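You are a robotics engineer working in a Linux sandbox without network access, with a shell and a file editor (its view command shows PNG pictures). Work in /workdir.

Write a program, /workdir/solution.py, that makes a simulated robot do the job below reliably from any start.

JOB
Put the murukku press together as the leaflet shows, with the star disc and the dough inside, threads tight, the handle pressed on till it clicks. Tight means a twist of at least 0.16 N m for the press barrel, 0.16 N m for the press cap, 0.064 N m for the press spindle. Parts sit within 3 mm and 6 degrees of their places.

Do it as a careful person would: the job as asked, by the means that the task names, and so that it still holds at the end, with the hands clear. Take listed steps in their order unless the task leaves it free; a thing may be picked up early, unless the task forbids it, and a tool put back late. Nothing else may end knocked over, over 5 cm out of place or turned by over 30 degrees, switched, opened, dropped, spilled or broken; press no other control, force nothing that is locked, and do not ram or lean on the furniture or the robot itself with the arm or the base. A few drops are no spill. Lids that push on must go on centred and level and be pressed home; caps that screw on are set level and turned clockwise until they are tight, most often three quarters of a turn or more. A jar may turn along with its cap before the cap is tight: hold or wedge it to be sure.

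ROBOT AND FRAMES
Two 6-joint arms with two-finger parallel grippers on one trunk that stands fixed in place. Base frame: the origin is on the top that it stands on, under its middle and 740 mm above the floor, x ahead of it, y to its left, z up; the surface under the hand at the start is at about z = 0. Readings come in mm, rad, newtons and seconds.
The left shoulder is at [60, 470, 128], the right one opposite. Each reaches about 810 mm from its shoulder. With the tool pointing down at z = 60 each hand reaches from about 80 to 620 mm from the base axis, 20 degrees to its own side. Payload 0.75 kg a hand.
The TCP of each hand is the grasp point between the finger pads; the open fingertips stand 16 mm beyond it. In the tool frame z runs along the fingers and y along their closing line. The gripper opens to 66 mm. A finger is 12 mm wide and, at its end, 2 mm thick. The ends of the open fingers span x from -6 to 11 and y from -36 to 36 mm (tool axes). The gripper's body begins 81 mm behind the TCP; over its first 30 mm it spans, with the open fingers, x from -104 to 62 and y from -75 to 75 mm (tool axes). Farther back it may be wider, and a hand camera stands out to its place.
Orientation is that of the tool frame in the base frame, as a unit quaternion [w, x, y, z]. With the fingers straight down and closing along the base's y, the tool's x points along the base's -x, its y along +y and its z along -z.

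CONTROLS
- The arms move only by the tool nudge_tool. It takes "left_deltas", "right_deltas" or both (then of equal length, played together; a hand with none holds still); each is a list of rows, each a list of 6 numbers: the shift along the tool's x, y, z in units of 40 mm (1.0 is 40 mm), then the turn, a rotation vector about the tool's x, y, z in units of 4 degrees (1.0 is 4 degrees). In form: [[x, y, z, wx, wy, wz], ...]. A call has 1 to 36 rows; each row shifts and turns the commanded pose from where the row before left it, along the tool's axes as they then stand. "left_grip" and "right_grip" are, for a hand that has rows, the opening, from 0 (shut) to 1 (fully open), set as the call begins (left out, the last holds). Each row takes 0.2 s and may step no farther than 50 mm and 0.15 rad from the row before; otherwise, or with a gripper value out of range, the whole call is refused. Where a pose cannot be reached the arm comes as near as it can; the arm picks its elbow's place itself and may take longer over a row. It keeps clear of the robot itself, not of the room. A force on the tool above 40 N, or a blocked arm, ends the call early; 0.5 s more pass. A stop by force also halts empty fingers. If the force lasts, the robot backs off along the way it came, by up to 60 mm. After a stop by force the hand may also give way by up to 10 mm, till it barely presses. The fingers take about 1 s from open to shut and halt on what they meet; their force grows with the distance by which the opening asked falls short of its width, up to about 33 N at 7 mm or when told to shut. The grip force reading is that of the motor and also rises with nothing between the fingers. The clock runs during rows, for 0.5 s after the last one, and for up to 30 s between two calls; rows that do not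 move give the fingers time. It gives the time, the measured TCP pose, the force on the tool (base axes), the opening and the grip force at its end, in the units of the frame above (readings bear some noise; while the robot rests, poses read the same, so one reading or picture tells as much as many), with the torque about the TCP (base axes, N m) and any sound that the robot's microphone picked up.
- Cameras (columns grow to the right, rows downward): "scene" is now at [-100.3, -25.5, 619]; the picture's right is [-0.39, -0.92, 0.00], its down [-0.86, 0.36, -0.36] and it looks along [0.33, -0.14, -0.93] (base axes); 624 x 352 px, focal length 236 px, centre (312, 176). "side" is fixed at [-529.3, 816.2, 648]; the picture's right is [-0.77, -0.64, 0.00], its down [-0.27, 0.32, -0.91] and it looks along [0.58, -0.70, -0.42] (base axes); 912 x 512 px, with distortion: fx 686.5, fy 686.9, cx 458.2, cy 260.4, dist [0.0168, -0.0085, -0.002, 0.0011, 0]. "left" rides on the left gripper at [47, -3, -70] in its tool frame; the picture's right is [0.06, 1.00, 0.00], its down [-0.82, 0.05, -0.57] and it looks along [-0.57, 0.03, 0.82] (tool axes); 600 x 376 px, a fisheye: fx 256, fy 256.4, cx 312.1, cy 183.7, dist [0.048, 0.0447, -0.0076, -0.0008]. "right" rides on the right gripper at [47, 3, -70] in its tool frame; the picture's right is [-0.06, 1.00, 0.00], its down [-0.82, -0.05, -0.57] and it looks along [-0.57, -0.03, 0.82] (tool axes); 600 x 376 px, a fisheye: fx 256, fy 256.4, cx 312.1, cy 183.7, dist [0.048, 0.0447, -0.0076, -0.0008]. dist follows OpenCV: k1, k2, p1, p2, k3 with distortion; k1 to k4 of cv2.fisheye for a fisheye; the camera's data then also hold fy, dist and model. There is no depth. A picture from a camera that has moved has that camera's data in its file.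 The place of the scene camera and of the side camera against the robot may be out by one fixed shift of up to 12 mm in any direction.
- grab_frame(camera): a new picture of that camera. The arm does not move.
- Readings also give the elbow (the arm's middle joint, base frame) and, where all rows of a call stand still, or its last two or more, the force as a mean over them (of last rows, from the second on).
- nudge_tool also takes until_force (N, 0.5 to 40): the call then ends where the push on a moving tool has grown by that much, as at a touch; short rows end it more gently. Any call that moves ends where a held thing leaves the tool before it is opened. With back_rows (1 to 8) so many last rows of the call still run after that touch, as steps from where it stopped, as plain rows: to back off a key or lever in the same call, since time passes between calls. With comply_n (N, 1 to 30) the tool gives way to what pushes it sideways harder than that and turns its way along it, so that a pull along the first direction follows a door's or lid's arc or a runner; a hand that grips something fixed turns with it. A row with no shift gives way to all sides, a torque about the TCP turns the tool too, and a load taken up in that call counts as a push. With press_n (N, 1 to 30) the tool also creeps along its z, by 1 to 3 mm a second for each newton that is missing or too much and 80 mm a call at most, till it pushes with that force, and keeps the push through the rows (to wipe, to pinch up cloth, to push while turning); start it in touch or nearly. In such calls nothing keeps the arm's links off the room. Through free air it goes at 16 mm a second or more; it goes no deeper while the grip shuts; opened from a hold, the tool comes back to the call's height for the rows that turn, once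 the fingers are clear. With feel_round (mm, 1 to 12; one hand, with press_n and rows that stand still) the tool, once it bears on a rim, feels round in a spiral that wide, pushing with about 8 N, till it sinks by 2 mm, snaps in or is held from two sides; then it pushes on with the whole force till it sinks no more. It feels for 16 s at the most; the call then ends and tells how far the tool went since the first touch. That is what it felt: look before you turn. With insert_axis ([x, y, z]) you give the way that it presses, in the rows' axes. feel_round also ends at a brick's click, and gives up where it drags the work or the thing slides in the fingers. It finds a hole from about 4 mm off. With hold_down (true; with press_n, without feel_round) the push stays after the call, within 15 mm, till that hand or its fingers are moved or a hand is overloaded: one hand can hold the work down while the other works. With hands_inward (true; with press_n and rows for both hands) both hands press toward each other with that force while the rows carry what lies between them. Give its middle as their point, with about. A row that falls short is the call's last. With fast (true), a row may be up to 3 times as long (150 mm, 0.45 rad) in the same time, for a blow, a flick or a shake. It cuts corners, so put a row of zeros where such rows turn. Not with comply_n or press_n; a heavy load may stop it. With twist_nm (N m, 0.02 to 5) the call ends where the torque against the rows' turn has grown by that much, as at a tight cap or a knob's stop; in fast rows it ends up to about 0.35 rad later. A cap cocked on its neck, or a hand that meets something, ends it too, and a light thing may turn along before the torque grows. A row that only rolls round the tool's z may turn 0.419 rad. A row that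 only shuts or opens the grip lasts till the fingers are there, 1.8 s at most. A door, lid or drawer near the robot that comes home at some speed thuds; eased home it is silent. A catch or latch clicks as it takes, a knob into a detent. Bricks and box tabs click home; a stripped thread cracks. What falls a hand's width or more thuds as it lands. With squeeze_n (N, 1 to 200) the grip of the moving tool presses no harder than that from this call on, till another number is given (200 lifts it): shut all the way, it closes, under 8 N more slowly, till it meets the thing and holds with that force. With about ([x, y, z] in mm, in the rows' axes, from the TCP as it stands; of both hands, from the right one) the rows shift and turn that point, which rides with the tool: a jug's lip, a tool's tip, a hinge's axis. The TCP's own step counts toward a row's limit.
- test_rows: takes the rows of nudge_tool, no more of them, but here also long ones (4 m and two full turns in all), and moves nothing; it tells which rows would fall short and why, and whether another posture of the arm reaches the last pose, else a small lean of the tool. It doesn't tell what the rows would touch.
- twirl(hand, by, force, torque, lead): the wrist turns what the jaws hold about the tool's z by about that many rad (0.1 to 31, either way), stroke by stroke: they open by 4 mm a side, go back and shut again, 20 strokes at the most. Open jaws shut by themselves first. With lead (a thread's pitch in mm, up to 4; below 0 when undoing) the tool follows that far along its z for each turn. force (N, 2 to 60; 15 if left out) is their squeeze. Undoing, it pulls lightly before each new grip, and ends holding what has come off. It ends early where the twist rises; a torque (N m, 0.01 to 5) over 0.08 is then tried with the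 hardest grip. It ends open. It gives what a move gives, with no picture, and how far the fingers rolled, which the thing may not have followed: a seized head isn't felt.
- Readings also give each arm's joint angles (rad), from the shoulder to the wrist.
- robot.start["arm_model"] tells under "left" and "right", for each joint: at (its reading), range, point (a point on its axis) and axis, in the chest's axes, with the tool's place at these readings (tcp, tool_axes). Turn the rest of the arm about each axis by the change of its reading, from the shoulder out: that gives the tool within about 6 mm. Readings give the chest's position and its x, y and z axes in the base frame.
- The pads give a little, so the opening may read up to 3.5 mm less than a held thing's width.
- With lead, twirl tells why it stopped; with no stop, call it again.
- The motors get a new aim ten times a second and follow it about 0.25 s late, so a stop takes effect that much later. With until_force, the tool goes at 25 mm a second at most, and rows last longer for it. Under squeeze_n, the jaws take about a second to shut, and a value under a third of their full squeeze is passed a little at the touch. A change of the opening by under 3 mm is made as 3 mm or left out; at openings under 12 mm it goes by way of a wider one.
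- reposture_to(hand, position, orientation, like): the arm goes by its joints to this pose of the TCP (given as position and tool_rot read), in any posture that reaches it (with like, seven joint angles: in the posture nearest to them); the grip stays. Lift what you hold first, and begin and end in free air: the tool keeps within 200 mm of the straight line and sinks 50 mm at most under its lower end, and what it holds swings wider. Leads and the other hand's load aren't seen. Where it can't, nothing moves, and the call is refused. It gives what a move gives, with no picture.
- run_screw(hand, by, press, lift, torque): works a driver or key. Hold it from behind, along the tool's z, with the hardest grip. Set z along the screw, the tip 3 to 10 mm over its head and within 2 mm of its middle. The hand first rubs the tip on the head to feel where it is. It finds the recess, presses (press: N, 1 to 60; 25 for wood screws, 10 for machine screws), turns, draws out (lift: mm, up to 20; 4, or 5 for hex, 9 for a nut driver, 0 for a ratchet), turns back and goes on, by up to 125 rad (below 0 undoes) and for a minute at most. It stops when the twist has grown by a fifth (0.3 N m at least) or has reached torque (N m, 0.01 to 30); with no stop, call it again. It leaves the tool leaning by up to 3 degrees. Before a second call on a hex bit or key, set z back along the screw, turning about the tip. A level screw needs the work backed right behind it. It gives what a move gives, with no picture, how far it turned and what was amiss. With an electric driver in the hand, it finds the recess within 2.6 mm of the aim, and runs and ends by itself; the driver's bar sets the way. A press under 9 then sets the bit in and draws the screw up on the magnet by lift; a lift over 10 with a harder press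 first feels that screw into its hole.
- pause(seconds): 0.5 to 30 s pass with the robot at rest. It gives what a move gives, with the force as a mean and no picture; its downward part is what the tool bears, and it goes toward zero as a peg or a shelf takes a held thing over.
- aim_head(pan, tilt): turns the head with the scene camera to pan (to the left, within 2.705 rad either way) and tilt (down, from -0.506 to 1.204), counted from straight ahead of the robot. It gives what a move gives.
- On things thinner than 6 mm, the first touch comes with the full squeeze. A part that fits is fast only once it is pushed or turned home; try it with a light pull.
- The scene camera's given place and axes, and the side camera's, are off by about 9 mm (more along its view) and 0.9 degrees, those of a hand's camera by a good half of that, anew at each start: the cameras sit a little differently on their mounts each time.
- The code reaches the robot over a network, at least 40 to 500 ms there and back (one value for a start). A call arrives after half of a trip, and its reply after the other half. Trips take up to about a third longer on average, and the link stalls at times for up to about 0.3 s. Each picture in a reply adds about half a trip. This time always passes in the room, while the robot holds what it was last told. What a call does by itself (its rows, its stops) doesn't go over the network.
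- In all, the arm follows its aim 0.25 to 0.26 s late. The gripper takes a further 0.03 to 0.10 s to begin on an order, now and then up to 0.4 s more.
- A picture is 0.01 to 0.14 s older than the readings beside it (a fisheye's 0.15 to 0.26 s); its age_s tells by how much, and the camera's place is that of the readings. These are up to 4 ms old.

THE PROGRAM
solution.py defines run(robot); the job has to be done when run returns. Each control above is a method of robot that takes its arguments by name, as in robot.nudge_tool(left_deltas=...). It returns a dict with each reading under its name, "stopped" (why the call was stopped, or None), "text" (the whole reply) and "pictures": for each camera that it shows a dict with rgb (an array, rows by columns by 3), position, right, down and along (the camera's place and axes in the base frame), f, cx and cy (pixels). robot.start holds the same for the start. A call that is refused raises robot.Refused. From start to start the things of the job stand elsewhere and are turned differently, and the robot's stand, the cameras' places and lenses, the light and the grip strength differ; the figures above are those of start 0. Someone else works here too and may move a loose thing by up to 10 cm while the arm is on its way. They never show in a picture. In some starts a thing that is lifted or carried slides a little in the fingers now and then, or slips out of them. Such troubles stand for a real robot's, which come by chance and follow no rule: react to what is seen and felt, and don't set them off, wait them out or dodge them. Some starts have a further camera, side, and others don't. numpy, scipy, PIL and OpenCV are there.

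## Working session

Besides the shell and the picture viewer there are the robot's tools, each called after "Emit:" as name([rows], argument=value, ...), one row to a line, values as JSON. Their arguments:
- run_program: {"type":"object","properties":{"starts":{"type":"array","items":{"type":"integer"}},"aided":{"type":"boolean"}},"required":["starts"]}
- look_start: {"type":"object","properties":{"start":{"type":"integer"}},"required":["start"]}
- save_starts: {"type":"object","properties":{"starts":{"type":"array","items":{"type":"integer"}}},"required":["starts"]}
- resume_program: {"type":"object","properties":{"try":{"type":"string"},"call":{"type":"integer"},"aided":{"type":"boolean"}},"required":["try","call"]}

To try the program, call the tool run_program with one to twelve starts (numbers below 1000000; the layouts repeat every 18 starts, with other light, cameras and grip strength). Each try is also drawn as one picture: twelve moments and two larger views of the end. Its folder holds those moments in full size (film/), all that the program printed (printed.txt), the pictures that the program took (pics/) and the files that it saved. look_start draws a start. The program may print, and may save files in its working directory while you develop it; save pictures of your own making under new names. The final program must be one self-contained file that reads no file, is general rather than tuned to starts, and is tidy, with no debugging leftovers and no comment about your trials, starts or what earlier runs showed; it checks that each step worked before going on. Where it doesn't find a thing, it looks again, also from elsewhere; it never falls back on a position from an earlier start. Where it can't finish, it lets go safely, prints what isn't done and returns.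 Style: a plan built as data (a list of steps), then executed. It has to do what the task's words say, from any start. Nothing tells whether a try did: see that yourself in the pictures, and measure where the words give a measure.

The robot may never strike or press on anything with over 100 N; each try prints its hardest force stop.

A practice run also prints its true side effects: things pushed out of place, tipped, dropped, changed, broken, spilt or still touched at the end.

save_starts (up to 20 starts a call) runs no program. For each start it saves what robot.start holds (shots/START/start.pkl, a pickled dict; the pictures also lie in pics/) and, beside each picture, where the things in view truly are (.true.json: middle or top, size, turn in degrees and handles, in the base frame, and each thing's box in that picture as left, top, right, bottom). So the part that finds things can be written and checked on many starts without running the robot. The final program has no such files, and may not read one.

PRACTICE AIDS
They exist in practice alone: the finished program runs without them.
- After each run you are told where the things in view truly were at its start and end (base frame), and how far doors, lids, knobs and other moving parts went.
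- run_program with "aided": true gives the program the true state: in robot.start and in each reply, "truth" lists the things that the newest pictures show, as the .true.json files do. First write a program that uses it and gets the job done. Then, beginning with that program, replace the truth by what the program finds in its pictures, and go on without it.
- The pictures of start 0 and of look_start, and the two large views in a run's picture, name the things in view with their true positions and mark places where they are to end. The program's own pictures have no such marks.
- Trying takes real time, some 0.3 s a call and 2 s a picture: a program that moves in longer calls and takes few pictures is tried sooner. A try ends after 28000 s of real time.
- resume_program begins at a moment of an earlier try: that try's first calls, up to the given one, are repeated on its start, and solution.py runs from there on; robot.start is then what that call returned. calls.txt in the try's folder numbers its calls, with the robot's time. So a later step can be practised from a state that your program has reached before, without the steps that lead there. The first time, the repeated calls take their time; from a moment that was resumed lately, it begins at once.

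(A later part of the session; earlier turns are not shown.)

```bash
cd /workdir && sed -n 1,520p src/70_job.py
```

```text
# ---------------------------------------------------------------------------------------------
# Skills
# ---------------------------------------------------------------------------------------------

UNFIT = 100
YAWS = np.arange(-180, 180, 15) * DEG
WOUND = 2.9     # the wrist rolls this far to either side
OVER_LEAFLET = 330  # at this height the fingers clear the leaflet's top edge
CARRIED = 60    # lifted so far, a part clears all the low things on the table
BACK = Pose((-25, 0, 0))    # from there the hand's camera sees past what the fingers hold
PAD = Pose((3.8, 0, 0))     # the middle of the fingers' width
OFFSETS = dots(4.5, 0.25)  # at which a loose part may stand off the barrel's axis

# A part that has toppled is taken at one of these heights on its axis, where it has the width given.
WAISTS = {"ring": {2: 60}, "disc": {1.5: 49}, "barrel": {50: 50, 25: 50, 80: 50}, "dough": {32: 36, 20: 36},
          "piston": {9: 42}, "cap": {7.5: 58}, "spindle": {80: 22, 55: 7, 20: 7}, "handle": {6: 17}}
# A piston that sticks askew is taken by its knob, or by its faces where they stand out of the barrel.
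ASKEW_GRASPS = {Pose(R=rot(-np.pi / 2 * EY)) @ drawn_back(hand_at(point, yaw * DEG, pitch * DEG), 11) @ PAD.inv(): width
                for point, yaws, most, width in (((26, 0, 0), (0, 180), 90, 14), ((9, 0, 14), (90, -90), 15, 18))
                for yaw in yaws for pitch in range(-most, most + 1, 15)}
# These go so high on the press that a level hand can set them on; the others change hands to be righted.
SET_SIDEWAYS = "spindle", "handle"


def bearings(thing):
    """The yaws, in a part's axes, at which the fingers can close on it."""
    play = {"ring": 35, "handle": 5}.get(thing.name, 180) * DEG
    return [yaw for yaw in YAWS if abs(wrap(yaw, np.pi)) < play]


def square(grasp):
    """Whether a tool pose in a part's axes points straight along the part."""
    return grasp.tilt > 165 * DEG


def crosswise(grasp):
    return grasp.tilt < 135 * DEG


def opening_for(width):
    return min(width + 26, 2.4 * width, 66)


def counter_grasps(thing, given, width):
    """The square grasps on a part that leave room for a hand which holds it at given, with some width."""
    part, giver = PARTS[thing.name], hand_shape(round(width))
    taker = hand_shape(round(opening_for(part.width)))
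    takes = [hand_at(part.grasp * EZ, yaw) for yaw in bearings(thing)]
    gaps = [min(giver.gap(given.local(take @ taker.surface)), taker.gap(take.local(given @ giver.surface)))
            for take in takes]
    return [takes[i] for i in np.argsort(gaps)[::-1][:4] if gaps[i] > 5]


def awkwardness(thing, grasp, width):
    """A cost for holding a part so; from UNFIT on it cannot be brought to its place with that hold."""
    if not crosswise(grasp):
        return 25 * (not square(grasp)) + 0.3 * abs(wrap(grasp.yaw, np.pi)) / DEG * (thing.name == "ring")
    if thing.name not in SET_SIDEWAYS:
        return 10 * abs(grasp.R[2, 2]) + UNFIT * (not counter_grasps(thing, grasp, width + 6))
    # The camera has to end up over the hand, and the hand must not point upward.
    low = PARTS[thing.name].grasp - grasp.p[2]
    return 30 * abs(grasp.R[2, 2]) + low / 2 + UNFIT * (grasp.R[2, 0] < 0 or grasp.R[2, 2] > 0.25 or low > 45)


def withdrawn(pose, distance):
    return drawn_back(pose, distance).raised(0.3 * distance)


def wedges():
    """Poses of the shut left fingers 1.5 mm before a wing, in the ring's axes, and their gaps to SWEEP."""
    fingers, face = Shape(0, hand_shape(0).solids[:6]), lattice(np.linspace(36, 62, 8), [-4], [2, 8, 14, 20])
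    for yaw, lean, roll in itertools.product((135, 150, 165, 180, 195), (44, 48), (-90, 90)):
        R = hand_at((0, 0, 0), yaw * DEG, lean * DEG).R @ rot(roll * DEG * EZ)
        pose = Pose((50, -4, 8) - R @ (3, 0, 16), R)
        while fingers.distance(pose.local(face)).min() < 1.5:
            pose = pose.shifted(-0.5 * EY)
        gap = SWEEP.gap(pose.raised(-107) @ hand_shape(0).surface)
        if gap > 4:
            yield pose, gap
            yield upright((0, 0, 0), np.pi) @ pose, gap


# The room that a hand needs to roll all the way round, with z up from its TCP.
SWEEP = Shape(0, [Tube(0, norm(np.maximum(abs(box.low), abs(box.high))[:2]), -box.high[2], -box.low[2])
                  for box in hand_shape(62).solids])
WEDGES = list(wedges())


class Job:
    """The skills that the plan calls on. Each can be called again after it has failed."""

    def __init__(self, robot):
        self.robot, self.world = robot, World(robot.start)
        self.arms = {side: Arm(robot, self.world, side) for side in SIDE}
        self.left, self.right, self.ring = self.arms["left"], self.arms["right"], self.world["ring"]
        self.wedged = None      # the left tool's pose in the ring's axes, while it holds the ring
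        self.turned = {}        # how far each part that sits on its thread has been turned
        self.origins = {}       # where each part was taken from
        self.pictures = {}      # the newest one of each camera
        self.taps_left = 7      # to bring the dough to the barrel's middle
        self.bearing_points = itertools.cycle((0, 0, 100, 0, -100))  # on an askew disc, from its raised side

    @property
    def press(self):
        return self.world.group(self.ring)

    def other(self, arm):
        return self.left if arm is self.right else self.right

    def holder(self, thing):
        return next((arm for arm in self.arms.values() if arm.hand.held is thing), None)

    def in_press(self, thing):
        return self.ring.pose.inv() @ thing.pose

    def over_press(self, thing):
        return thing is not self.ring and norm(self.ring.pose.local(thing.middle)[:2]) < 35

    # Looking

    def look(self, camera, *sought, data=None):
        """Take a picture into the belief; gives the things that it confirms."""
        data = data or self.robot.grab_frame(camera=camera)["pictures"][camera]
        self.pictures[camera] = picture = self.world.develop(camera, data)
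        self.world.take_stock(picture)
        return self.world.update(picture, sought)

    def watch(self, arm, thing):
        """Look with a hand's camera; the thing has to be about where it was thought to be."""
        before, thing.missed = thing.pose, False
        seen = self.look(arm.side, thing)
        if thing.missed or norm(thing.pose.p - before.p) > 20 or thing.pose.R[:, 2] @ before.R[:, 2] < 0.8:
            raise Failed(f"the {thing.name} is not where it was")
        return thing in seen

    def survey(self):
        """Find the things, and learn the arms' errors from a few views of them."""
        self.look("scene", data=self.robot.start["pictures"]["scene"])
        for arm in self.arms.values():
            arm.rise_to(OVER_LEAFLET)
            self.park(arm)
            self.look(arm.side)
        self.look("scene")
        for arm in (self.right, self.left):
            self.make_way(arm)
            self.go_near(arm, [(170, 130, 190)], (100, 120, 140))
            self.look(arm.side)

    def lookouts(self, thing):
        """Moves to one place after another from which a thing might be seen; yields the camera to use."""
        arms = sorted(self.arms.values(), key=lambda arm: arm.side != PARTS[thing.name].side)
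        x, y, z = thing.middle if thing.base else (150, 0, 0)
        for place in (None, (170, 130, 190), (90, 260, 230), (250, 280, 230)):
            for arm, yaws in itertools.product(arms, ((60, 90, 120), (-120, -90, -60))):
                try:
                    self.make_way(arm)
                    self.go_near(arm, [place or (x, SIDE[arm.side] * y, max(160, z + 65))], yaws, 0)
                except Failed:
                    continue
                yield arm.side
            with contextlib.suppress(Failed):
                self.withdraw()
            thing.fallen = self.world.group(thing) == [thing] and not (self.left.hand.held or self.right.hand.held)
            yield "scene"

    def find(self, thing):
        """Look for a thing, from more and more places, until it is seen."""
        if thing.base is None or thing.missed:
            self.look("scene")
        cameras = self.lookouts(thing)
        while True:
            if thing.base and thing.fallen and not thing.missed:
                self.examine(thing)
            if thing.base and not thing.missed:
                return
            camera = next(cameras, None)
            if camera is None:
                raise Failed(f"the {thing.name} is nowhere to be seen")
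            self.look(camera, thing)
            if thing.missed and thing.parent is self.world.belief:
                self.world.seek_again(thing, self.pictures[camera], 400)

    def examine(self, thing):
        """Tell from close by how a part lies that may have fallen; it counts as missed if it is not there."""
        size = SHAPES[thing.name].height
        for _ in range(2):
            x, y, z = thing.middle
            height = max(50, size, z + size / 2) + 45
            # From above, the barrel's rim would pass for the part's own edge.
            aside = Pose((75, 0, 45) if self.over_press(thing) and z > 80 else (0, 0, 0))
            poses = [hand_at((x, y, height + rise), yaw, pitch * DEG) @ aside
                     for yaw in YAWS[::2] for rise, pitch in ((0, 0), (50, 0), (30, -25), (30, 25))]
            try:
                arm, pose = self.choose_arm(thing, {pose: [pose] for pose in poses}, width=lambda _: 66,
                                            penalty=lambda pose: pose.p[2] / 2 + 60 * (np.pi - pose.tilt))
            except Failed:
                return
            arm.grip(66)
            arm.travel(pose)
            self.look(arm.side)
            thing.missed = not self.world.seek_again(thing, self.pictures[arm.side], 200)
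            if thing.missed or norm(thing.middle - (x, y, z)) < 40:
                break
        thing.fallen = thing.missed or thing.pose.tilt > 3 * DEG

    # Getting about

    def go_near(self, arm, places, yaws, within=25):
        """Go to one of some places, which are given for the left hand and mirrored for the right one."""
        sign = SIDE[arm.side]
        poses = [hand_at((x, sign * y, z), -sign * yaw * DEG) for x, y, z in places for yaw in yaws]
        if min(norm(pose.p - arm.hand.pose.p) for pose in poses) > within:
            arm.travel(arm.choose({pose: [pose] for pose in poses}))

    def park(self, arm):
        if arm is self.left:
            self.unwedge()
        self.go_near(arm, [(150, 270, 230), (200, 330, 230)], (70, 100))

    def make_way(self, arm):
        """Free an arm for other work; the other one parks, unless it holds the ring."""
        if arm is self.left:
            self.unwedge()
            self.park(self.right)
        elif not self.wedged:
            self.park(self.left)

    def back_off(self, arm):
        """Draw back, or rise with a load, until the hand is in free air."""
        for _ in range(5):
            if arm.gaps(arm.links.read, self.world.obstacles(arm.hand)).min() > 15:
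                break
            pose = arm.hand.pose
            arm.slide(pose.raised(20) if arm.hand.held else drawn_back(pose, 20), free=False)

    def choose_arm(self, thing, options, **terms):
        """The arm that can best take up one of some options near a part, and the key of that option."""
        for arm in sorted(self.arms.values(), key=lambda arm: arm.side != PARTS[thing.name].side):
            if any(arm.posture_for(poses[-1]) is not None for poses in options.values()):
                self.make_way(arm)
                with contextlib.suppress(Failed):
                    return arm, arm.choose(options, **terms)
        raise Failed(f"neither hand can get at the {thing.name}")

    # Fetching and putting down

    def grasps(self, thing):
        """The tool poses, in a part's axes, that it can be taken with, and its width at each."""
        part, rest = PARTS[thing.name], thing.shape.rest
        if thing.shape is ASKEW:
            return ASKEW_GRASPS
        if rest.tilt == 0:
            return {hand_at(part.grasp * EZ, yaw, pitch * DEG): part.width
                    for yaw in bearings(thing) for pitch in (0, 25, -25)}
        yaws = bearings(thing) if rest.tilt > 175 * DEG else np.array([0, np.pi]) + np.pi / 2 * (thing.name == "handle")
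        return {rest.inv() @ hand_at(rest @ (height * EZ), yaw, pitch * DEG) @ PAD.inv(): width
                for height, width in WAISTS[thing.name].items() for yaw in yaws for pitch in (0, 15, -15, 30, -30)}

    def over_ground(self, thing, pose, opening):
        """How far a tool has to draw back for its fingertips to clear what a part lies on."""
        sides = np.outer([1, -1], opening / 2 + np.array([-8, 0, 6])).ravel()
        tips = pose @ lattice([-5, 11], sides, [16])
        ground = self.world["barrel"].top[2] if thing.shape is ASKEW else self.world.ground(tips)
        return max((ground + 1 - tips[:, 2]).max() / max(-pose.R[2, 2], 0.1), 0)

    def choose_grasp(self, thing):
        """The arm that can best take a part, the width it takes, and its pose at any distance from the grasp."""
        widths, most = self.grasps(thing), 4 if thing.shape is ASKEW else 8 if thing.name == "disc" else 15

        def shortfall(grasp):
            return self.over_ground(thing, levelled(thing.pose @ grasp), opening_for(widths[grasp]))

        def goal(grasp, distance):
            return drawn_back(levelled(thing.pose @ grasp), distance + shortfall(grasp))

        def cost(grasp):
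            lopsided = abs((thing.pose @ grasp).R[2, 1])
            return awkwardness(thing, grasp, widths[grasp]) + 150 * lopsided + 2 * shortfall(grasp)

        costs = {grasp: cost(grasp) for grasp in widths if shortfall(grasp) < most}
        options = {grasp: [goal(grasp, 0), goal(grasp, 45), goal(grasp, 0).raised(PARTS[thing.name].lift + 15)]
                   for grasp in costs}
        arm, grasp = self.choose_arm(thing, options, but=[thing], penalty=costs.get,
                                     width=lambda grasp: opening_for(widths[grasp]))
        return arm, widths[grasp], functools.partial(goal, grasp)

    def rake(self, thing):
        """Hook one open finger over a part that has rolled against something, and draw it out."""
        around, body = self.world.standing([thing]), thing.pose @ thing.shape.surface
        options, costs = {}, {}
        for (grasp, width), side, angle in itertools.product(self.grasps(thing).items(), (1, -1), (80, 55, 35)):
            over, behind, _ = width / 2 * heading(angle * DEG)
            hook = levelled(thing.pose @ grasp) @ Pose((0, side * (32 - behind), -13.5 - over))
            hook = drawn_back(hook, self.over_ground(thing, hook, 66))
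            way = 45 * side * hook.R[:, 1]
            room = min(shape.gap(at.local(body + share * way)) for shape, at in around for share in (0.5, 1))
            if room > 5:
                options[hook] = [hook, drawn_back(hook, 30), hook.shifted(way)]
                costs[hook] = 2 * (80 - angle) + 40 - room
        arm, hook = self.choose_arm(thing, options, but=[thing], width=lambda _: 66, penalty=costs.get)
        _, above, end = options[hook]
        arm.grip(66)
        arm.travel(above)
        arm.settle(above, 1.5)
        for pose, pace in ((hook, 4), (end, 3), (end.raised(40), 8)):
            arm.slide(pose, pace, free=False)
        self.lose(thing)

    def fetch(self, thing):
        """Have a part held so that it can be put into the press. Gives the arm that holds it."""
        arm = self.holder(thing) or self.pick_up(thing)
        if awkwardness(thing, thing.own.inv(), arm.hand.width) >= UNFIT:
            self.put_aside(arm)
            raise Failed(f"the {thing.name} has to be taken another way")
        return self.hand_over(arm) if crosswise(thing.own) and thing.name not in SET_SIDEWAYS else arm

    def close_in(self, arm, thing, goal, short=0):
        """Bring the open fingers round a part, looking at it on the way."""
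        arm.travel(goal(45))
        thing.unsettle(4, 3)
        seen = self.watch(arm, thing)
        arm.reach(goal(22), 1.5, height=3)
        thing.unsettle(1)
        if not (self.watch(arm, thing) or seen):
            thing.missed = True
            raise Failed(f"the {thing.name} cannot be made out")
        arm.reach(goal(short), pace=8)
        thing.unsettle(1)
        self.watch(arm, thing)
        arm.settle(goal(short))

    def pick_up(self, thing):
        self.look("scene")
        self.find(thing)
        try:
            arm, width, goal = self.choose_grasp(thing)
        except Failed:
            self.rake(thing)
            raise
        arm.grip(opening_for(width))
        overview = goal(150 - goal(0).p[2])
        if goal(0).p[2] < 80 and arm.has_room(overview, 15):
            arm.travel(overview)
            self.watch(arm, thing)
        flat = thing.name == "disc" and thing.pose.p[2] < self.world.ground(circle(30, 0) + thing.pose.p).max() + 6
        self.close_in(arm, thing, goal, 3 * flat)
        if flat:
            arm.slide(goal(-2), 3, free=False)
            arm.press(1)
        self.origins[thing] = thing.pose
        self.take_hold(arm, thing, width)
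        clear = arm.hand.pose.raised(CARRIED)
        arm.slide(clear if arm.has_room(clear, 12) else arm.hand.pose.raised(PARTS[thing.name].lift), 10)
        self.look(arm.side)
        return arm

    def take_hold(self, arm, thing, width):
        opening = arm.hand.width
        if abs(arm.grip(0, PARTS[thing.name].squeeze) - width + 1) > 4:
            arm.grip(opening)
            raise Failed(f"the fingers missed the {thing.name}")
        if giver := self.holder(thing):
            giver.hand.release()
        arm.hand.hold(thing)

    def let_go(self, arm, opening=None):
        thing = arm.hand.release()
        arm.grip(opening or arm.hand.width + 9)
        return thing

    def meeting(self, giver, taker):
        """A pose in free air for the giver's load, and the grasp that the taker can then make on it."""
        thing, random = giver.hand.held, np.random.default_rng(len(giver.shunned))
        given = thing.own.inv()
        takes = counter_grasps(thing, given, giver.hand.width + 6)
        if not takes:
            raise Failed(f"the {thing.name} cannot be handed over")
        turns = Rotation.random(3000, random).as_matrix()
        fingers = np.stack([turns @ given.R[:, 2], -turns[:, :, 2]], 1)
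        inward = np.outer([-SIDE[giver.side], -SIDE[taker.side]], 0.5 * EY) - EZ
        turns = turns[np.argsort((norm(fingers - inward) ** 2).sum(1))[:400]]
        options, costs = {}, {}
        for R, p in zip(turns, random.uniform((70, -100, 140), (240, 100, 280), (len(turns), 3))):
            place = Pose(p - R @ thing.shape.middle, R)
            for take in takes:
                angles = taker.posture_for(place @ take)
                if angles is not None and taker.posture_for(drawn_back(place @ take, 60)) is not None:
                    options[place, take] = [place @ given, drawn_back(place @ given, 60)]
                    gaps = taker.gaps(angles, self.world.standing())
                    costs[place, take] = taker.strain(angles) + (np.maximum(40 - gaps, 0) ** 2).sum() / 4
        return giver.choose(options, penalty=costs.get)

    def hand_over(self, giver):
        """Pass a part that was picked up toppled to the other hand, which takes it the proper way."""
        thing, taker = giver.hand.held, self.other(giver)
        width = PARTS[thing.name].width
        self.park(taker)
        taker.grip(opening_for(width))
        place, take = self.meeting(giver, taker)
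        giver.travel(place @ thing.own.inv())
        self.look(giver.side)
        giver.hand.hold(giver.hand.release())
        giver.hand.loosen(spread(3, tilt=1.5))
        self.close_in(taker, thing, lambda distance: drawn_back(thing.pose @ take, distance))
        self.take_hold(taker, thing, width)
        giver.grip(giver.hand.width + 14)
        giver.slide(drawn_back(giver.hand.pose, 60), 8)
        self.make_way(taker)
        self.look(taker.side)
        return taker

    def put_down(self, arm, place, roll=None):
        """Set what the hand holds down at a place outside the press."""
        thing = arm.hand.held
        lift, pivot = PARTS[thing.name].lift, place @ thing.shape.middle

        def goal(rise, yaw):
            return upright(pivot + rise * EZ, yaw) @ place.shifted(-pivot) @ thing.own.inv()

        under = [other for other in self.world.known() if other.shape.distance(other.pose.local(place.p[None])) < 17]
        yaws = (0, np.pi) if SHAPES[thing.name].period else YAWS
        yaw = arm.choose({yaw: [goal(0, yaw), goal(lift, yaw)] for yaw in yaws}, under, roll=roll)
        arm.travel(goal(lift, yaw))
        self.look(arm.side)
        arm.reach(goal(lift - 8, yaw), tip=thing.own.p)
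        arm.slide(goal(0, yaw), 4, free=False)
        arm.press(2)
        arm.press(0)
        pose = thing.pose
        self.let_go(arm)
        thing.put(upright((*pose.p[:2], place.p[2]), pose.yaw), spread(5, 0.3, 0.2, 4 * bool(thing.shape.period)))
        thing.as_found = True
        arm.slide(drawn_back(arm.hand.pose, 30), 8)
        if place.tilt > 5 * DEG:
            self.lose(thing)
        else:
            self.watch(arm, thing)

    def put_aside(self, arm):
        """Put what a hand holds back on its holder, or else on a free spot of the table."""
        thing, around = arm.hand.held, self.world.obstacles(arm.hand)
        origin = self.origins[thing]
        on_holder = origin.p[2] > 8 and origin.tilt < 5 * DEG and norm(self.ring.pose.local(origin.p)[:2]) > 40
        places = [origin] if on_holder else []
        foot = np.r_[origin.p[:2], (origin @ thing.shape.surface)[:, 2].min()]
        rest = origin.shifted(-foot) if crosswise(thing.own) else upright((0, 0, 0), origin.yaw)
        spots = lattice(np.arange(20, 280, 20), SIDE[arm.side] * np.arange(-40, 320, 20), [0])
        room = np.min([shape.distance(at.local(spots + 5 * EZ)) for shape, at in around], axis=0)
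        places += [rest.shifted(spot) for spot in spots[np.argsort(-room)[:6]]]
        for place in places:
            if arm.hand.held and not arm.hand.lost_hold:
                with contextlib.suppress(Failed):
                    self.put_down(arm, place, roll=np.pi / 2)

    # Finding room for the work

    def suits(self, place, room, drifts=(-35, -18, 0)):
        """Whether both hands can work on a press at a place, also after the ring has drifted round."""
        for arm, height in ((self.left, 206), (self.right, 256)):
            beyond = place.p + 1.6 * room * unit((place.p - arm.links.points[0]) * (1, 1, 0))
            if arm.posture_over(beyond + height * EZ) is None:
                return False
        around = self.world.standing(self.press + [self.world["barrel"]])
        swept = np.vstack([place.raised(height) @ SWEEP.surface for height in (103, 225)])
        return (all(shape.gap(at.local(swept)) > room for shape, at in around)
                and all(self.wedge_pose(place @ upright((0, 0, 0), turn * DEG), room) for turn in drifts))

    def work_place(self):
        """The nearest place at which the ring, as it is held, can be set down and worked on."""
        ring = self.ring
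        now, around = ring.pose, self.world.standing([ring])
        needs = np.vstack([ring.shape.surface, circle(45, 5), circle(55, 40), ring.own.local(hand_shape(66).surface)])
        steps = sorted(lattice(*[np.arange(-150, 151, 10)] * 2, [0, -15, 15, -30, 30, 45, 60]), key=norm)
        for demands, (dx, dy, turn) in itertools.product(((15,), (8,), (8, [0]), (4, [])), steps):
            place = upright((now.p[0] + dx, now.p[1] + dy, 0), now.yaw + turn * DEG)
            if all(shape.gap(at.local(place @ needs)) > 10 for shape, at in around) and self.suits(place, *demands):
                return place
        raise Failed("no place for the ring that both hands reach")

    def make_room(self):
        """Leave the ring where it is if it can be worked on there, else move it no more than needed."""
        ring = self.ring
        if not self.holder(ring):
            self.find(ring)
        if self.holder(ring) or ring.fallen or not self.suits(ring.pose, 9):
            self.put_down(self.fetch(ring), self.work_place())

    # Putting parts into the press

    def step_aside(self, arm, pose, support):
        """The level step from a pose, in the tool's axes, after which its camera sees the support past the load."""
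        thing = arm.hand.held

        def shown(shift):
            tool = pose.shifted(shift)
            blockers = [(thing.shape, tool @ thing.own)] + [(member.shape, member.pose) for member in self.press]
            camera = types.SimpleNamespace(pose=tool @ arm.hand.camera.own)
            sight = Sight(support, self.pictures[arm.side], camera, blockers)
            return sight.coverage * len(sight.X) * sight.pixel * (1 - norm(shift) / 120)

        if square(thing.own):
            return BACK @ Pose((0, 28 * (thing.name == "handle"), 0))
        return Pose(max(upright((0, 0, 0), pose.yaw) @ lattice([0, 25, 50, -25], [0, 28], [0]), key=shown) @ pose.R)

    def bring(self, arm, thing):
        """Hold a part just over its place. Gives the tool's pose for any height of the part."""
        part, ring = PARTS[thing.name], self.ring
        support, long = self.world[part.support], thing.name == "handle"
        self.look("scene")
        self.find(ring)

        def goal(height, yaw):
            return upright((*support.top[:2], ring.pose.p[2] + height), yaw + ring.pose.yaw * long) @ thing.own.inv()

        def lookout(yaw):
            return goal(part.entry + 22, yaw) @ aside

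        aside = self.step_aside(arm, goal(part.entry + 22, 0), support)
        yaw = arm.choose({yaw: [goal(part.rest, yaw), lookout(yaw), goal(part.entry + 14, yaw)] for yaw in YAWS},
                         self.press, penalty=lambda yaw: 100 * (long and abs(wrap(yaw, np.pi)) > DEG),
```

```bash
cd /workdir && sed -n 520,1030p src/70_job.py
```

```text
                         self.press, penalty=lambda yaw: 100 * (long and abs(wrap(yaw, np.pi)) > DEG),
                         roll=-WOUND * arm.clockwise if part.turns and self.can_turn(arm) else None)
        arm.travel(lookout(yaw))
        ring.unsettle(2, 2)
        seen = self.watch(arm, support)
        arm.reach(goal(part.entry + 12, yaw), 1.3, tip=thing.own.p, height=2.5)
        if support not in self.look(arm.side) and not seen:
            raise Failed(f"the {support.name} cannot be made out")
        arm.reach(goal(part.entry + 3, yaw), pace=5, tip=thing.own.p)
        self.look(arm.side)
        arm.settle(goal(part.entry + 3, yaw), tip=thing.own.p)
        return lambda height: goal(height, yaw)

    def can_turn(self, arm):
        """Whether an arm can turn what it holds by rolling its wrist."""
        return arm is self.right and arm.hand.held.own.tilt > 172 * DEG

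    def due_height(self, thing):
        """Where a part should sit in the press, going by how far it has been turned."""
        part = PARTS[thing.name]
        share = min(self.turned.get(thing, 0) / (2 * np.pi * part.turns), 1) if part.turns else 1
        return part.rest + share * (part.home - part.rest)

    def expect_in_press(self, thing, play):
        place = upright(self.due_height(thing) * EZ, self.in_press(thing).yaw)
        thing.put(place, spread(play, play, play, 20 * bool(thing.shape.period)), self.ring)
        thing.shape, thing.enclosed = SHAPES[thing.name], thing.name == "disc"
        thing.as_found = thing.missed = thing.fallen = False
        self.ring.unsettle(3.5, 6)

    def check_depth(self, arm, thing):
        self.ring.unsettle(1.5, 1)
        self.look(arm.side)
        if self.in_press(thing).p[2] > PARTS[thing.name].inside or thing.pose.tilt > 4 * DEG:
            raise Failed(f"the {thing.name} did not go in")

    def views_into_press(self, thing):
        """Look down on a part in the press from two sides; yields each picture and what it confirms."""
        part = PARTS[thing.name]
        arm = min(self.arms.values(), key=lambda arm: norm(arm.hand.pose.p - thing.top - 60 * EZ))
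        height = max(part.entry + 45, part.home + thing.shape.height + 22)
        first = arm.hand.pose.yaw
        for yaws in (first + np.array([0, -0.5, 0.5]), first + np.array([2, -2, 1.3, -1.3])):
            back = Pose() if thing.name == "disc" else BACK
            poses = [hand_at(self.ring.pose @ (height * EZ), yaw) @ back for yaw in yaws]
            arm.travel(arm.choose({pose: [pose] for pose in poses}, roll=arm.links.read[5]))
            seen = self.look(arm.side, self.ring)
            yield self.pictures[arm.side], seen

    def star_offset(self, picture):
        """Where, off the ring's axis, a picture shows the disc's star, if it does."""
        def metal(offsets):
            points = self.world.camera(picture).pose.local(self.ring.pose.p + (PARTS["disc"].home + 3) * EZ + offsets)
            return picture.sample(picture.material("yellow|brass|bright"), picture.project(points))

        middles = dots(20, 1)[:, None]
        merit = (1 - metal(middles + dots(5, 1)).mean(1)) * metal(middles + circle(12, 0, 36)).mean(1) ** 4
        around = middles[merit.argmax()] + dots(11, 0.5)
        return around[metal(around) < 0.5].mean(0) if merit.max() > 0.25 else None

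    def ease_in(self, offset):
        """Bear on a disc that lies askew in the ring, and draw it to the middle."""
        def goal(yaw, height, drawn=0):
            spot = self.ring.pose.p + 19 * heading(way) - drawn * unit(offset)
            return hand_at(spot + (height + 16) * EZ, yaw) @ PAD.inv()

        way = np.arctan2(offset[1], offset[0]) + next(self.bearing_points) * DEG
        options = {yaw: [goal(yaw, 8), goal(yaw, 55)] for yaw in way + YAWS if abs(np.cos(yaw - way)) < 0.6}
        arm, yaw = self.choose_arm(self.world["disc"], options, but=self.press, width=lambda _: 0,
                                   penalty=lambda yaw: 50 * abs(np.cos(yaw - way)))
        arm.travel(goal(yaw, 55))
        self.watch(arm, self.ring)
        arm.grip(0, 10)
        arm.reach(goal(yaw, 26), pace=6)
        self.ring.unsettle(3, 3)
        for height, drawn in ((6, 0), (3, 12), (40, 12)):
            arm.slide(goal(yaw, height, drawn), 3, free=False)
        arm.grip(66)

    def lies_flat(self, disc):
        """Whether the disc's star shows in the middle of the ring."""
        sightings = [self.star_offset(picture) for picture, _ in self.views_into_press(disc)]
        offsets = [offset for offset in sightings if offset is not None]
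        askew = [offset for offset in offsets if norm(offset) > 2.7]
        if askew:
            self.ease_in(min(askew, key=norm))
            raise Failed("the disc lay askew")
        return len(offsets) > 0

    def contrast(self, picture, light, dark, depth):
        """At each of OFFSETS, how much brighter one circle shows than another, at a depth in the barrel."""
        eye, middles = self.world.camera(picture).pose, self.world["barrel"].top - depth * EZ + OFFSETS[:, None]
        pixels = [picture.project(eye.local(middles + circle(radius, 0, 48))) for radius in (light, dark)]
        tones = [np.log(4 + picture.sample(picture.tones[..., 0], at)) for at in pixels]
        return np.tanh(5 * (tones[0] - tones[1])).mean(1)

    def sits(self, thing):
        """Whether a part that has been let go shows where it should be in the press."""
        if thing.name == "disc":
            return self.lies_flat(thing)
        views, height, before = self.views_into_press(thing), self.due_height(thing), self.ring.pose
        if thing.name == "piston":
            # Its knob shows as a bright spot over its shaded face.
            return any(self.contrast(picture, 5.5, 8.5, 4).max() > 0.8 for picture, _ in views)
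        play = 7 if thing.name == "dough" else 3
        for _, seen in views:
            if norm(self.ring.pose.p - before.p) > 12:
                # The press seems to stand elsewhere when the part lies beside its axis.
                self.ring.put(before, spread(4, 0.3, 0.2, 4))
            elif thing in seen and abs(self.in_press(thing).p[2] - height) < play:
                return True
        return False

    def inspect(self, thing):
        for _ in range(2):
            if self.sits(thing):
                return
            self.look("scene")
        if thing.name != "handle":
            self.lose(thing)
        raise Failed(f"the {thing.name} does not sit in its place")

    def fell_in(self, thing):
        """Whether a part that was dropped over the press has come to rest in its place."""
        if thing.base is None or self.holder(thing) or not self.over_press(thing):
            return False
        self.examine(thing)
        place = self.in_press(thing)
        if thing.missed or thing.name in ("disc", "piston") or (norm(place.p[:2]) < 5 and place.tilt < 4 * DEG):
            self.expect_in_press(thing, 1.5)
            if self.sits(thing):
                return True
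            self.lose(thing)
        return False

    def put_in(self, name):
        """Lower a loose part into the press as far as the fingers allow, and let it go."""
        part, thing = PARTS[name], self.world[name]
        if thing.parent is not self.ring and not self.fell_in(thing):
            arm = self.fetch(thing)
            goal = self.bring(arm, thing)
            height = part.rest
            if not square(thing.own):
                fingers = thing.own.local(hand_shape(0).surface)
                height = self.world[part.support].shape.height + PARTS[part.support].home + 2
                height -= fingers[norm(fingers[:, :2]) < 40, 2].min()
            if part.inside < part.entry:
                arm.slide(goal(part.entry - 10), 4, free=False)
                self.check_depth(arm, thing)
            arm.slide(goal(height), 6, free=False)
            arm.press(0)
            self.let_go(arm)
            self.expect_in_press(thing, 2.5)
            arm.slide(arm.hand.pose.raised(max(part.entry - height, 0) + 25))
        self.inspect(thing)
        thing.enclosed = True

    def dough_offset(self):
        """How far the dough stands off the barrel's axis, going by the dark bevel round its top."""
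        contrast = sum(self.contrast(picture, 14.2, 15.6, 35) + self.contrast(picture, 19.4, 18, 39)
                       for picture, _ in self.views_into_press(self.world["dough"]))
        return OFFSETS[np.argmax(contrast)]

    def tap(self, offset):
        """Reach down round the barrel and tap it toward the dough, which lags behind. Then push it back."""
        barrel, around = self.world["barrel"], self.world.standing(self.press)
        toward, length = np.arctan2(offset[1], offset[0]), 45 + 3 * norm(offset)

        def goal(key, shift, rise=0):
            way, facing, pitch = key
            return hand_at(barrel.pose @ ((41 + rise) * EZ) + shift * heading(way), way + facing, pitch)

        def clear(way):
            swept = np.vstack([self.ring.pose.shifted(s * heading(way)) @ self.ring.shape.surface for s in (-5, 8, 18)])
            return all(shape.gap(at.local(swept)) > 0 for shape, at in around)

        ways = filter(clear, toward + np.array([0, 20, -20, 40, -40]) * DEG)
        keys = itertools.product(ways, (np.pi / 2, -np.pi / 2), (10 * DEG, 25 * DEG))
        options = {key: [goal(key, -12), goal(key, 24), goal(key, 0, 92)] for key in keys}
        arm, key = self.choose_arm(self.world["dough"], options, but=self.press, width=lambda _: 66,
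                                   penalty=lambda key: 60 * abs(key[0] - toward))
        arm.grip(66)
        arm.travel(goal(key, 0, 92))
        self.watch(arm, barrel)
        arm.settle(goal(key, 0, 92), 2, height=4)
        arm.slide(goal(key, 0))
        self.ring.unsettle(5, 4)
        arm.slide(goal(key, -12), 5, free=False)
        with contextlib.suppress(Failed):   # near its own body the robot cuts the flick short
            arm.flick(length * heading(key[0]))
        for shift, rise, pace in ((-12, 0, 5), (0, 0, 8), (0, 92, 12)):
            arm.slide(goal(key, shift, rise), pace, free=False)

    def centre_dough(self):
        """The dough has some play in the barrel, and may have landed against its wall."""
        while self.taps_left:
            self.taps_left -= 1
            offset = self.dough_offset()
            if norm(offset) < 2:
                return
            self.tap(offset)
        print("The dough may stand off the barrel's middle.")

    def set_on(self, name):
        """Set a part level on its thread or peg. A hand that can turn it keeps hold of it."""
        part, thing = PARTS[name], self.world[name]
        if thing not in self.turned and self.fell_in(thing):
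            self.turned[thing] = 0.0
        if thing not in self.turned:
            arm = self.fetch(thing)
            goal = self.bring(arm, thing)
            self.world.heard = ""
            arm.slide(goal(part.rest), 4, free=False)
            arm.press(4)
            arm.press(4)
            self.check_depth(arm, thing)
            self.turned[thing] = 0.0
            if not self.can_turn(arm):
                self.leave(arm)

    def leave(self, arm):
        """Let go of a part that sits on its thread or peg, and rise clear of it."""
        arm.press(0)
        thing = arm.hand.held
        part, slanting = PARTS[thing.name], not square(thing.own)
        self.let_go(arm, None if slanting else 66)
        self.expect_in_press(thing, 0.3)
        pose = arm.hand.pose
        arm.slide(drawn_back(pose, 50) if slanting else pose.raised(thing.shape.height + 20 - part.grasp), 8)

    # Screwing

    def wedge_pose(self, place, least=2):
        """Where, in the ring's axes, the shut left fingers best keep a wing from turning clockwise."""
        arm, rated = self.left, {}
        obstacles = self.world.standing(self.press + [self.world["barrel"]])
        for pose, gap in WEDGES:
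            points = np.vstack([withdrawn(place @ pose, back) @ hand_shape(0).surface for back in (0, 40)])
            room = min(shape.gap(at.local(points)) for shape, at in obstacles)
            angles = arm.posture_for(place @ pose) if room > least else None
            if angles is not None and arm.posture_for(withdrawn(place @ pose, 40)) is not None:
                rated[pose] = min(room / 2, gap) - 20 * max(0.6 - angles[4], 0)
        return max(rated, key=rated.get, default=None)

    def wedge(self):
        """Have the left fingers stand before a wing of the ring, if there is room for them."""
        arm, ring = self.left, self.ring
        off = norm((ring.pose @ self.wedged).p - arm.hand.pose.p) if self.wedged else np.inf
        if off > 15:
            self.unwedge()
            pose = self.wedge_pose(ring.pose)
            if pose is None:
                return self.park(arm)
            arm.grip(0, 10)
            arm.travel(withdrawn(ring.pose @ pose, 40))
            ring.unsettle(2, 5)
            self.watch(arm, ring)
            self.wedged = pose.shifted(4 * unit(np.cross(EZ, pose.p)))
            arm.reach(withdrawn(ring.pose @ pose, 15), 1.5, height=2)
            self.watch(arm, ring)
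            arm.reach(ring.pose @ pose, 2, pace=6)
        if off > 5:
            arm.reach(ring.pose @ self.wedged, 1.5, pace=6)

    def unwedge(self):
        if self.wedged:
            self.wedged, pose = None, self.left.hand.pose
            aside = 8 * unit(np.cross(pose.p - self.ring.pose.p, EZ))
            self.left.slide(withdrawn(pose, 40).shifted(aside), free=False)

    def grip_in_press(self, thing, roll):
        """Take a centred grip from above on a part in the press, at about a given roll of the wrist."""
        arm, grasp = self.right, PARTS[thing.name].grasp

        def along(yaw):
            return yaw + wrap(thing.pose.yaw - yaw, np.pi) * bool(thing.shape.period)

        if arm.hand.width < 64:
            arm.grip(66)
        angles = arm.posture_over(thing.top + 20 * EZ, roll)
        if angles is not None:
            yaw = arm.pose_at(angles).yaw
            angles[5] -= (along(yaw) - yaw) * arm.clockwise
        arm.travel(angles)
        self.watch(arm, thing)
        yaw = along(arm.hand.pose.yaw)
        arm.settle(hand_at(thing.top + 20 * EZ, yaw), 1.5, height=3)
        arm.reach(hand_at(thing.pose @ (grasp * EZ), yaw), 1.3, pace=6)
        self.take_hold(arm, thing, PARTS[thing.name].width)

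    def stroke(self, thing):
        """Turn the held part as far as the wrist goes. Tells if the full twist was met."""
        arm, part = self.right, PARTS[thing.name]
        needed, resisted = 2 * np.pi * part.turns, False
        while (room := WOUND - arm.links.read[5] * arm.clockwise) > 0.1:
            # Unwedged, the ring is held by the table's friction. Pressing also slackens the wrist.
            arm.press(4 if self.wedged else 16)
            start, loose = arm.links.read[5], needed - 0.45 - self.turned[thing]
            slow = resisted or loose < 0.15
            angle = min(room, 1.25 if slow else loose)
            stopped = arm.turn(angle, 0.035 if slow else 0.15, (part.rest - part.home) * angle / needed,
                               twist_nm=part.twist if slow else part.twist / 2)
            self.turned[thing] += (arm.links.read[5] - start) * arm.clockwise
            if stopped and "torque" not in stopped:
                raise Failed("the right hand met something")
            if stopped and slow:
                return True
            resisted = bool(stopped)
        return False

    def tighten(self, name):
        """Turn a part down its thread, stroke by stroke, while the left hand holds the ring."""
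        arm, part, thing = self.right, PARTS[name], self.world[name]
        needed = 2 * np.pi * part.turns
        self.set_on(name)
        while self.turned[thing] < needed + 2.5 * np.pi:
            if self.wedged:
                self.look("left")
            self.wedge()
            if arm.hand.held is None:
                self.grip_in_press(thing, -WOUND * arm.clockwise)
            tight = self.stroke(thing)
            if tight and self.turned[thing] < needed - 0.7:
                break
            self.leave(arm)
            if tight:
                return
        self.take_off(thing)
        raise Failed(f"the {name} did not take its thread")

    def take_off(self, thing):
        """Undo a part that jams or spins idly, and lift it off its thread."""
        arm, part = self.right, PARTS[thing.name]
        left = min(self.turned[thing], 2 * np.pi * part.turns) + 0.5
        while left > 0.1:
            if arm.hand.held:
                self.leave(arm)
            self.grip_in_press(thing, WOUND * arm.clockwise)
            angle = min(left, 2 * WOUND)
            arm.turn(-angle, 0.15, (part.home - part.rest) * angle / (2 * np.pi * part.turns))
            left -= angle
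            self.turned[thing] = max(left - 0.5, 0)
        del self.turned[thing]
        arm.slide(arm.hand.pose.raised(part.entry - part.rest + 12), 4, free=False)

    # The handle

    @property
    def clicked(self):
        return "snap" in self.world.heard

    def push(self, forces):
        """Bear down harder and harder, till something is heard to snap home."""
        for force in forces:
            if not self.clicked:
                self.right.press(force)

    def skew(self, thing):
        return wrap(self.in_press(thing).yaw, np.pi)

    def push_gripped(self, thing):
        """Turn the handle in line with the ring's wings, and push it as hard as the grip holds it."""
        arm = self.right
        self.wedge()
        if arm.hand.held is None:
            self.grip_in_press(thing, 0)
        for _ in range(3):
            self.look("left")
            skew = self.skew(thing)
            if abs(skew) < 2 * DEG or self.clicked:
                break
            arm.turn(skew, max(abs(skew) / 8, 0.02))
            self.look("right")
        self.push((7, 10, 13))

    def push_with_tips(self, thing):
        """Push the handle from above with the shut fingertips."""
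        def goal(rise, yaw):
            return hand_at(thing.top + (16 + rise) * EZ, thing.pose.yaw + yaw) @ PAD.inv()

        arm = self.right
        yaw = arm.choose({yaw: [goal(12, yaw)] for yaw in (np.pi / 2, -np.pi / 2)}, self.press, lambda _: 0)
        arm.slide(Pose(goal(12, yaw).p, arm.hand.pose.R))
        arm.travel(goal(12, yaw))
        self.watch(arm, thing)
        if abs(self.skew(thing)) > 5 * DEG:
            raise Failed(f"the {thing.name} has turned out of line")
        arm.grip(0)
        arm.reach(goal(4, yaw), pace=5)
        arm.slide(goal(-1, yaw), 3, free=False)
        self.push((5, 10, 15, 19, 23, 27, 31, 35))
        arm.press(0)
        arm.slide(arm.hand.pose.raised(15), 6)
        arm.grip(66)

    def press_home(self, name):
        """Press the handle on till it clicks."""
        thing = self.world[name]
        self.set_on(name)
        if not self.clicked:
            self.push_gripped(thing)
        if self.right.hand.held:
            self.leave(self.right)
        if not self.clicked:
            self.push_with_tips(thing)
        if not self.clicked:
            raise Failed(f"the {name} did not click")
        thing.loosen(spread(0.5, 1.5, 1, 3))
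        self.inspect(thing)

    # Ending, and getting over trouble

    def withdraw(self):
        for arm in (self.right, self.left):
            self.park(arm)

    def lose(self, thing):
        """A part has to be sought. It may lie anyhow, even on top of the press."""
        x, y, _ = middle = thing.middle
        z = PARTS[thing.name].entry if self.over_press(thing) else self.world.ground(middle[None])[0]
        thing.put(upright((x, y, z), thing.pose.yaw), spread(6, 6, 3))
        thing.shape, thing.enclosed = SHAPES[thing.name], False
        thing.as_found = thing.missed = thing.fallen = True
        self.turned.pop(thing, None)

    def note_drop(self, arm):
        thing = arm.hand.release()
        if thing in self.turned or (thing.name == "disc" and self.over_press(thing)):
            self.expect_in_press(thing, 0.3)
        else:
            self.lose(thing)
        arm.grip(66)

    def recover(self, afresh):
        """Get both hands into free air and see how things stand; afresh, a held part is put down too."""
        for arm in self.arms.values():
            arm.shun_choice()
            if arm.hand.lost_hold:
                self.note_drop(arm)
            elif arm.hand.held in self.turned:
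                self.leave(arm)
        self.unwedge()
        for arm in sorted(self.arms.values(), key=lambda arm: bool(arm.hand.held)):
            self.back_off(arm)
        self.look("scene")
        for arm in self.arms.values():
            if afresh and (thing := arm.hand.held):
                self.make_way(arm)
                self.put_aside(arm)
                thing.fallen = not arm.hand.held

    def give_up(self):
        """Put down whatever is still held, and take the hands away."""
        for arm in self.arms.values():
                if arm.hand.held:
                    self.make_way(arm)
                    self.put_aside(arm)
                self.park(arm)


# ---------------------------------------------------------------------------------------------
# The plan
# ---------------------------------------------------------------------------------------------

PLAN = [
    ("find the parts", Job.survey),
    ("stand the ring where both hands reach it", Job.make_room),
    ("lay the star disc into the ring", Job.put_in, "disc"),
    ("set the barrel into the ring", Job.set_on, "barrel"),
    ("tighten the barrel", Job.tighten, "barrel"),
    ("put the dough into the barrel", Job.put_in, "dough"),
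    ("have the dough stand in the middle", Job.centre_dough),
    ("put the piston onto the dough", Job.put_in, "piston"),
    ("set the cap onto the barrel", Job.set_on, "cap"),
    ("tighten the cap", Job.tighten, "cap"),
    ("set the spindle into the cap", Job.set_on, "spindle"),
    ("tighten the spindle", Job.tighten, "spindle"),
    ("set the handle onto the spindle", Job.set_on, "handle"),
    ("press the handle on till it clicks", Job.press_home, "handle"),
    ("take the hands away", Job.withdraw),
]
ATTEMPTS = 12


def carry_out(job, title, skill, *arguments):
    """Do one step of the plan, trying again after trouble. Tells if it was done."""
    for attempt in range(1, ATTEMPTS + 1):
        try:
            skill(job, *arguments)
            return True
        except Exception as trouble:
            print(f"{title}: {trouble}")
                job.recover(afresh=attempt % 4 == 0)
    return False


def run(robot):
    job = Job(robot)
    for number, step in enumerate(PLAN):
        if not carry_out(job, *step):
            job.give_up()
            print("Not done:", "; ".join(title for title, *_ in PLAN[number:]))
            return
    print("The press is assembled.")
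```

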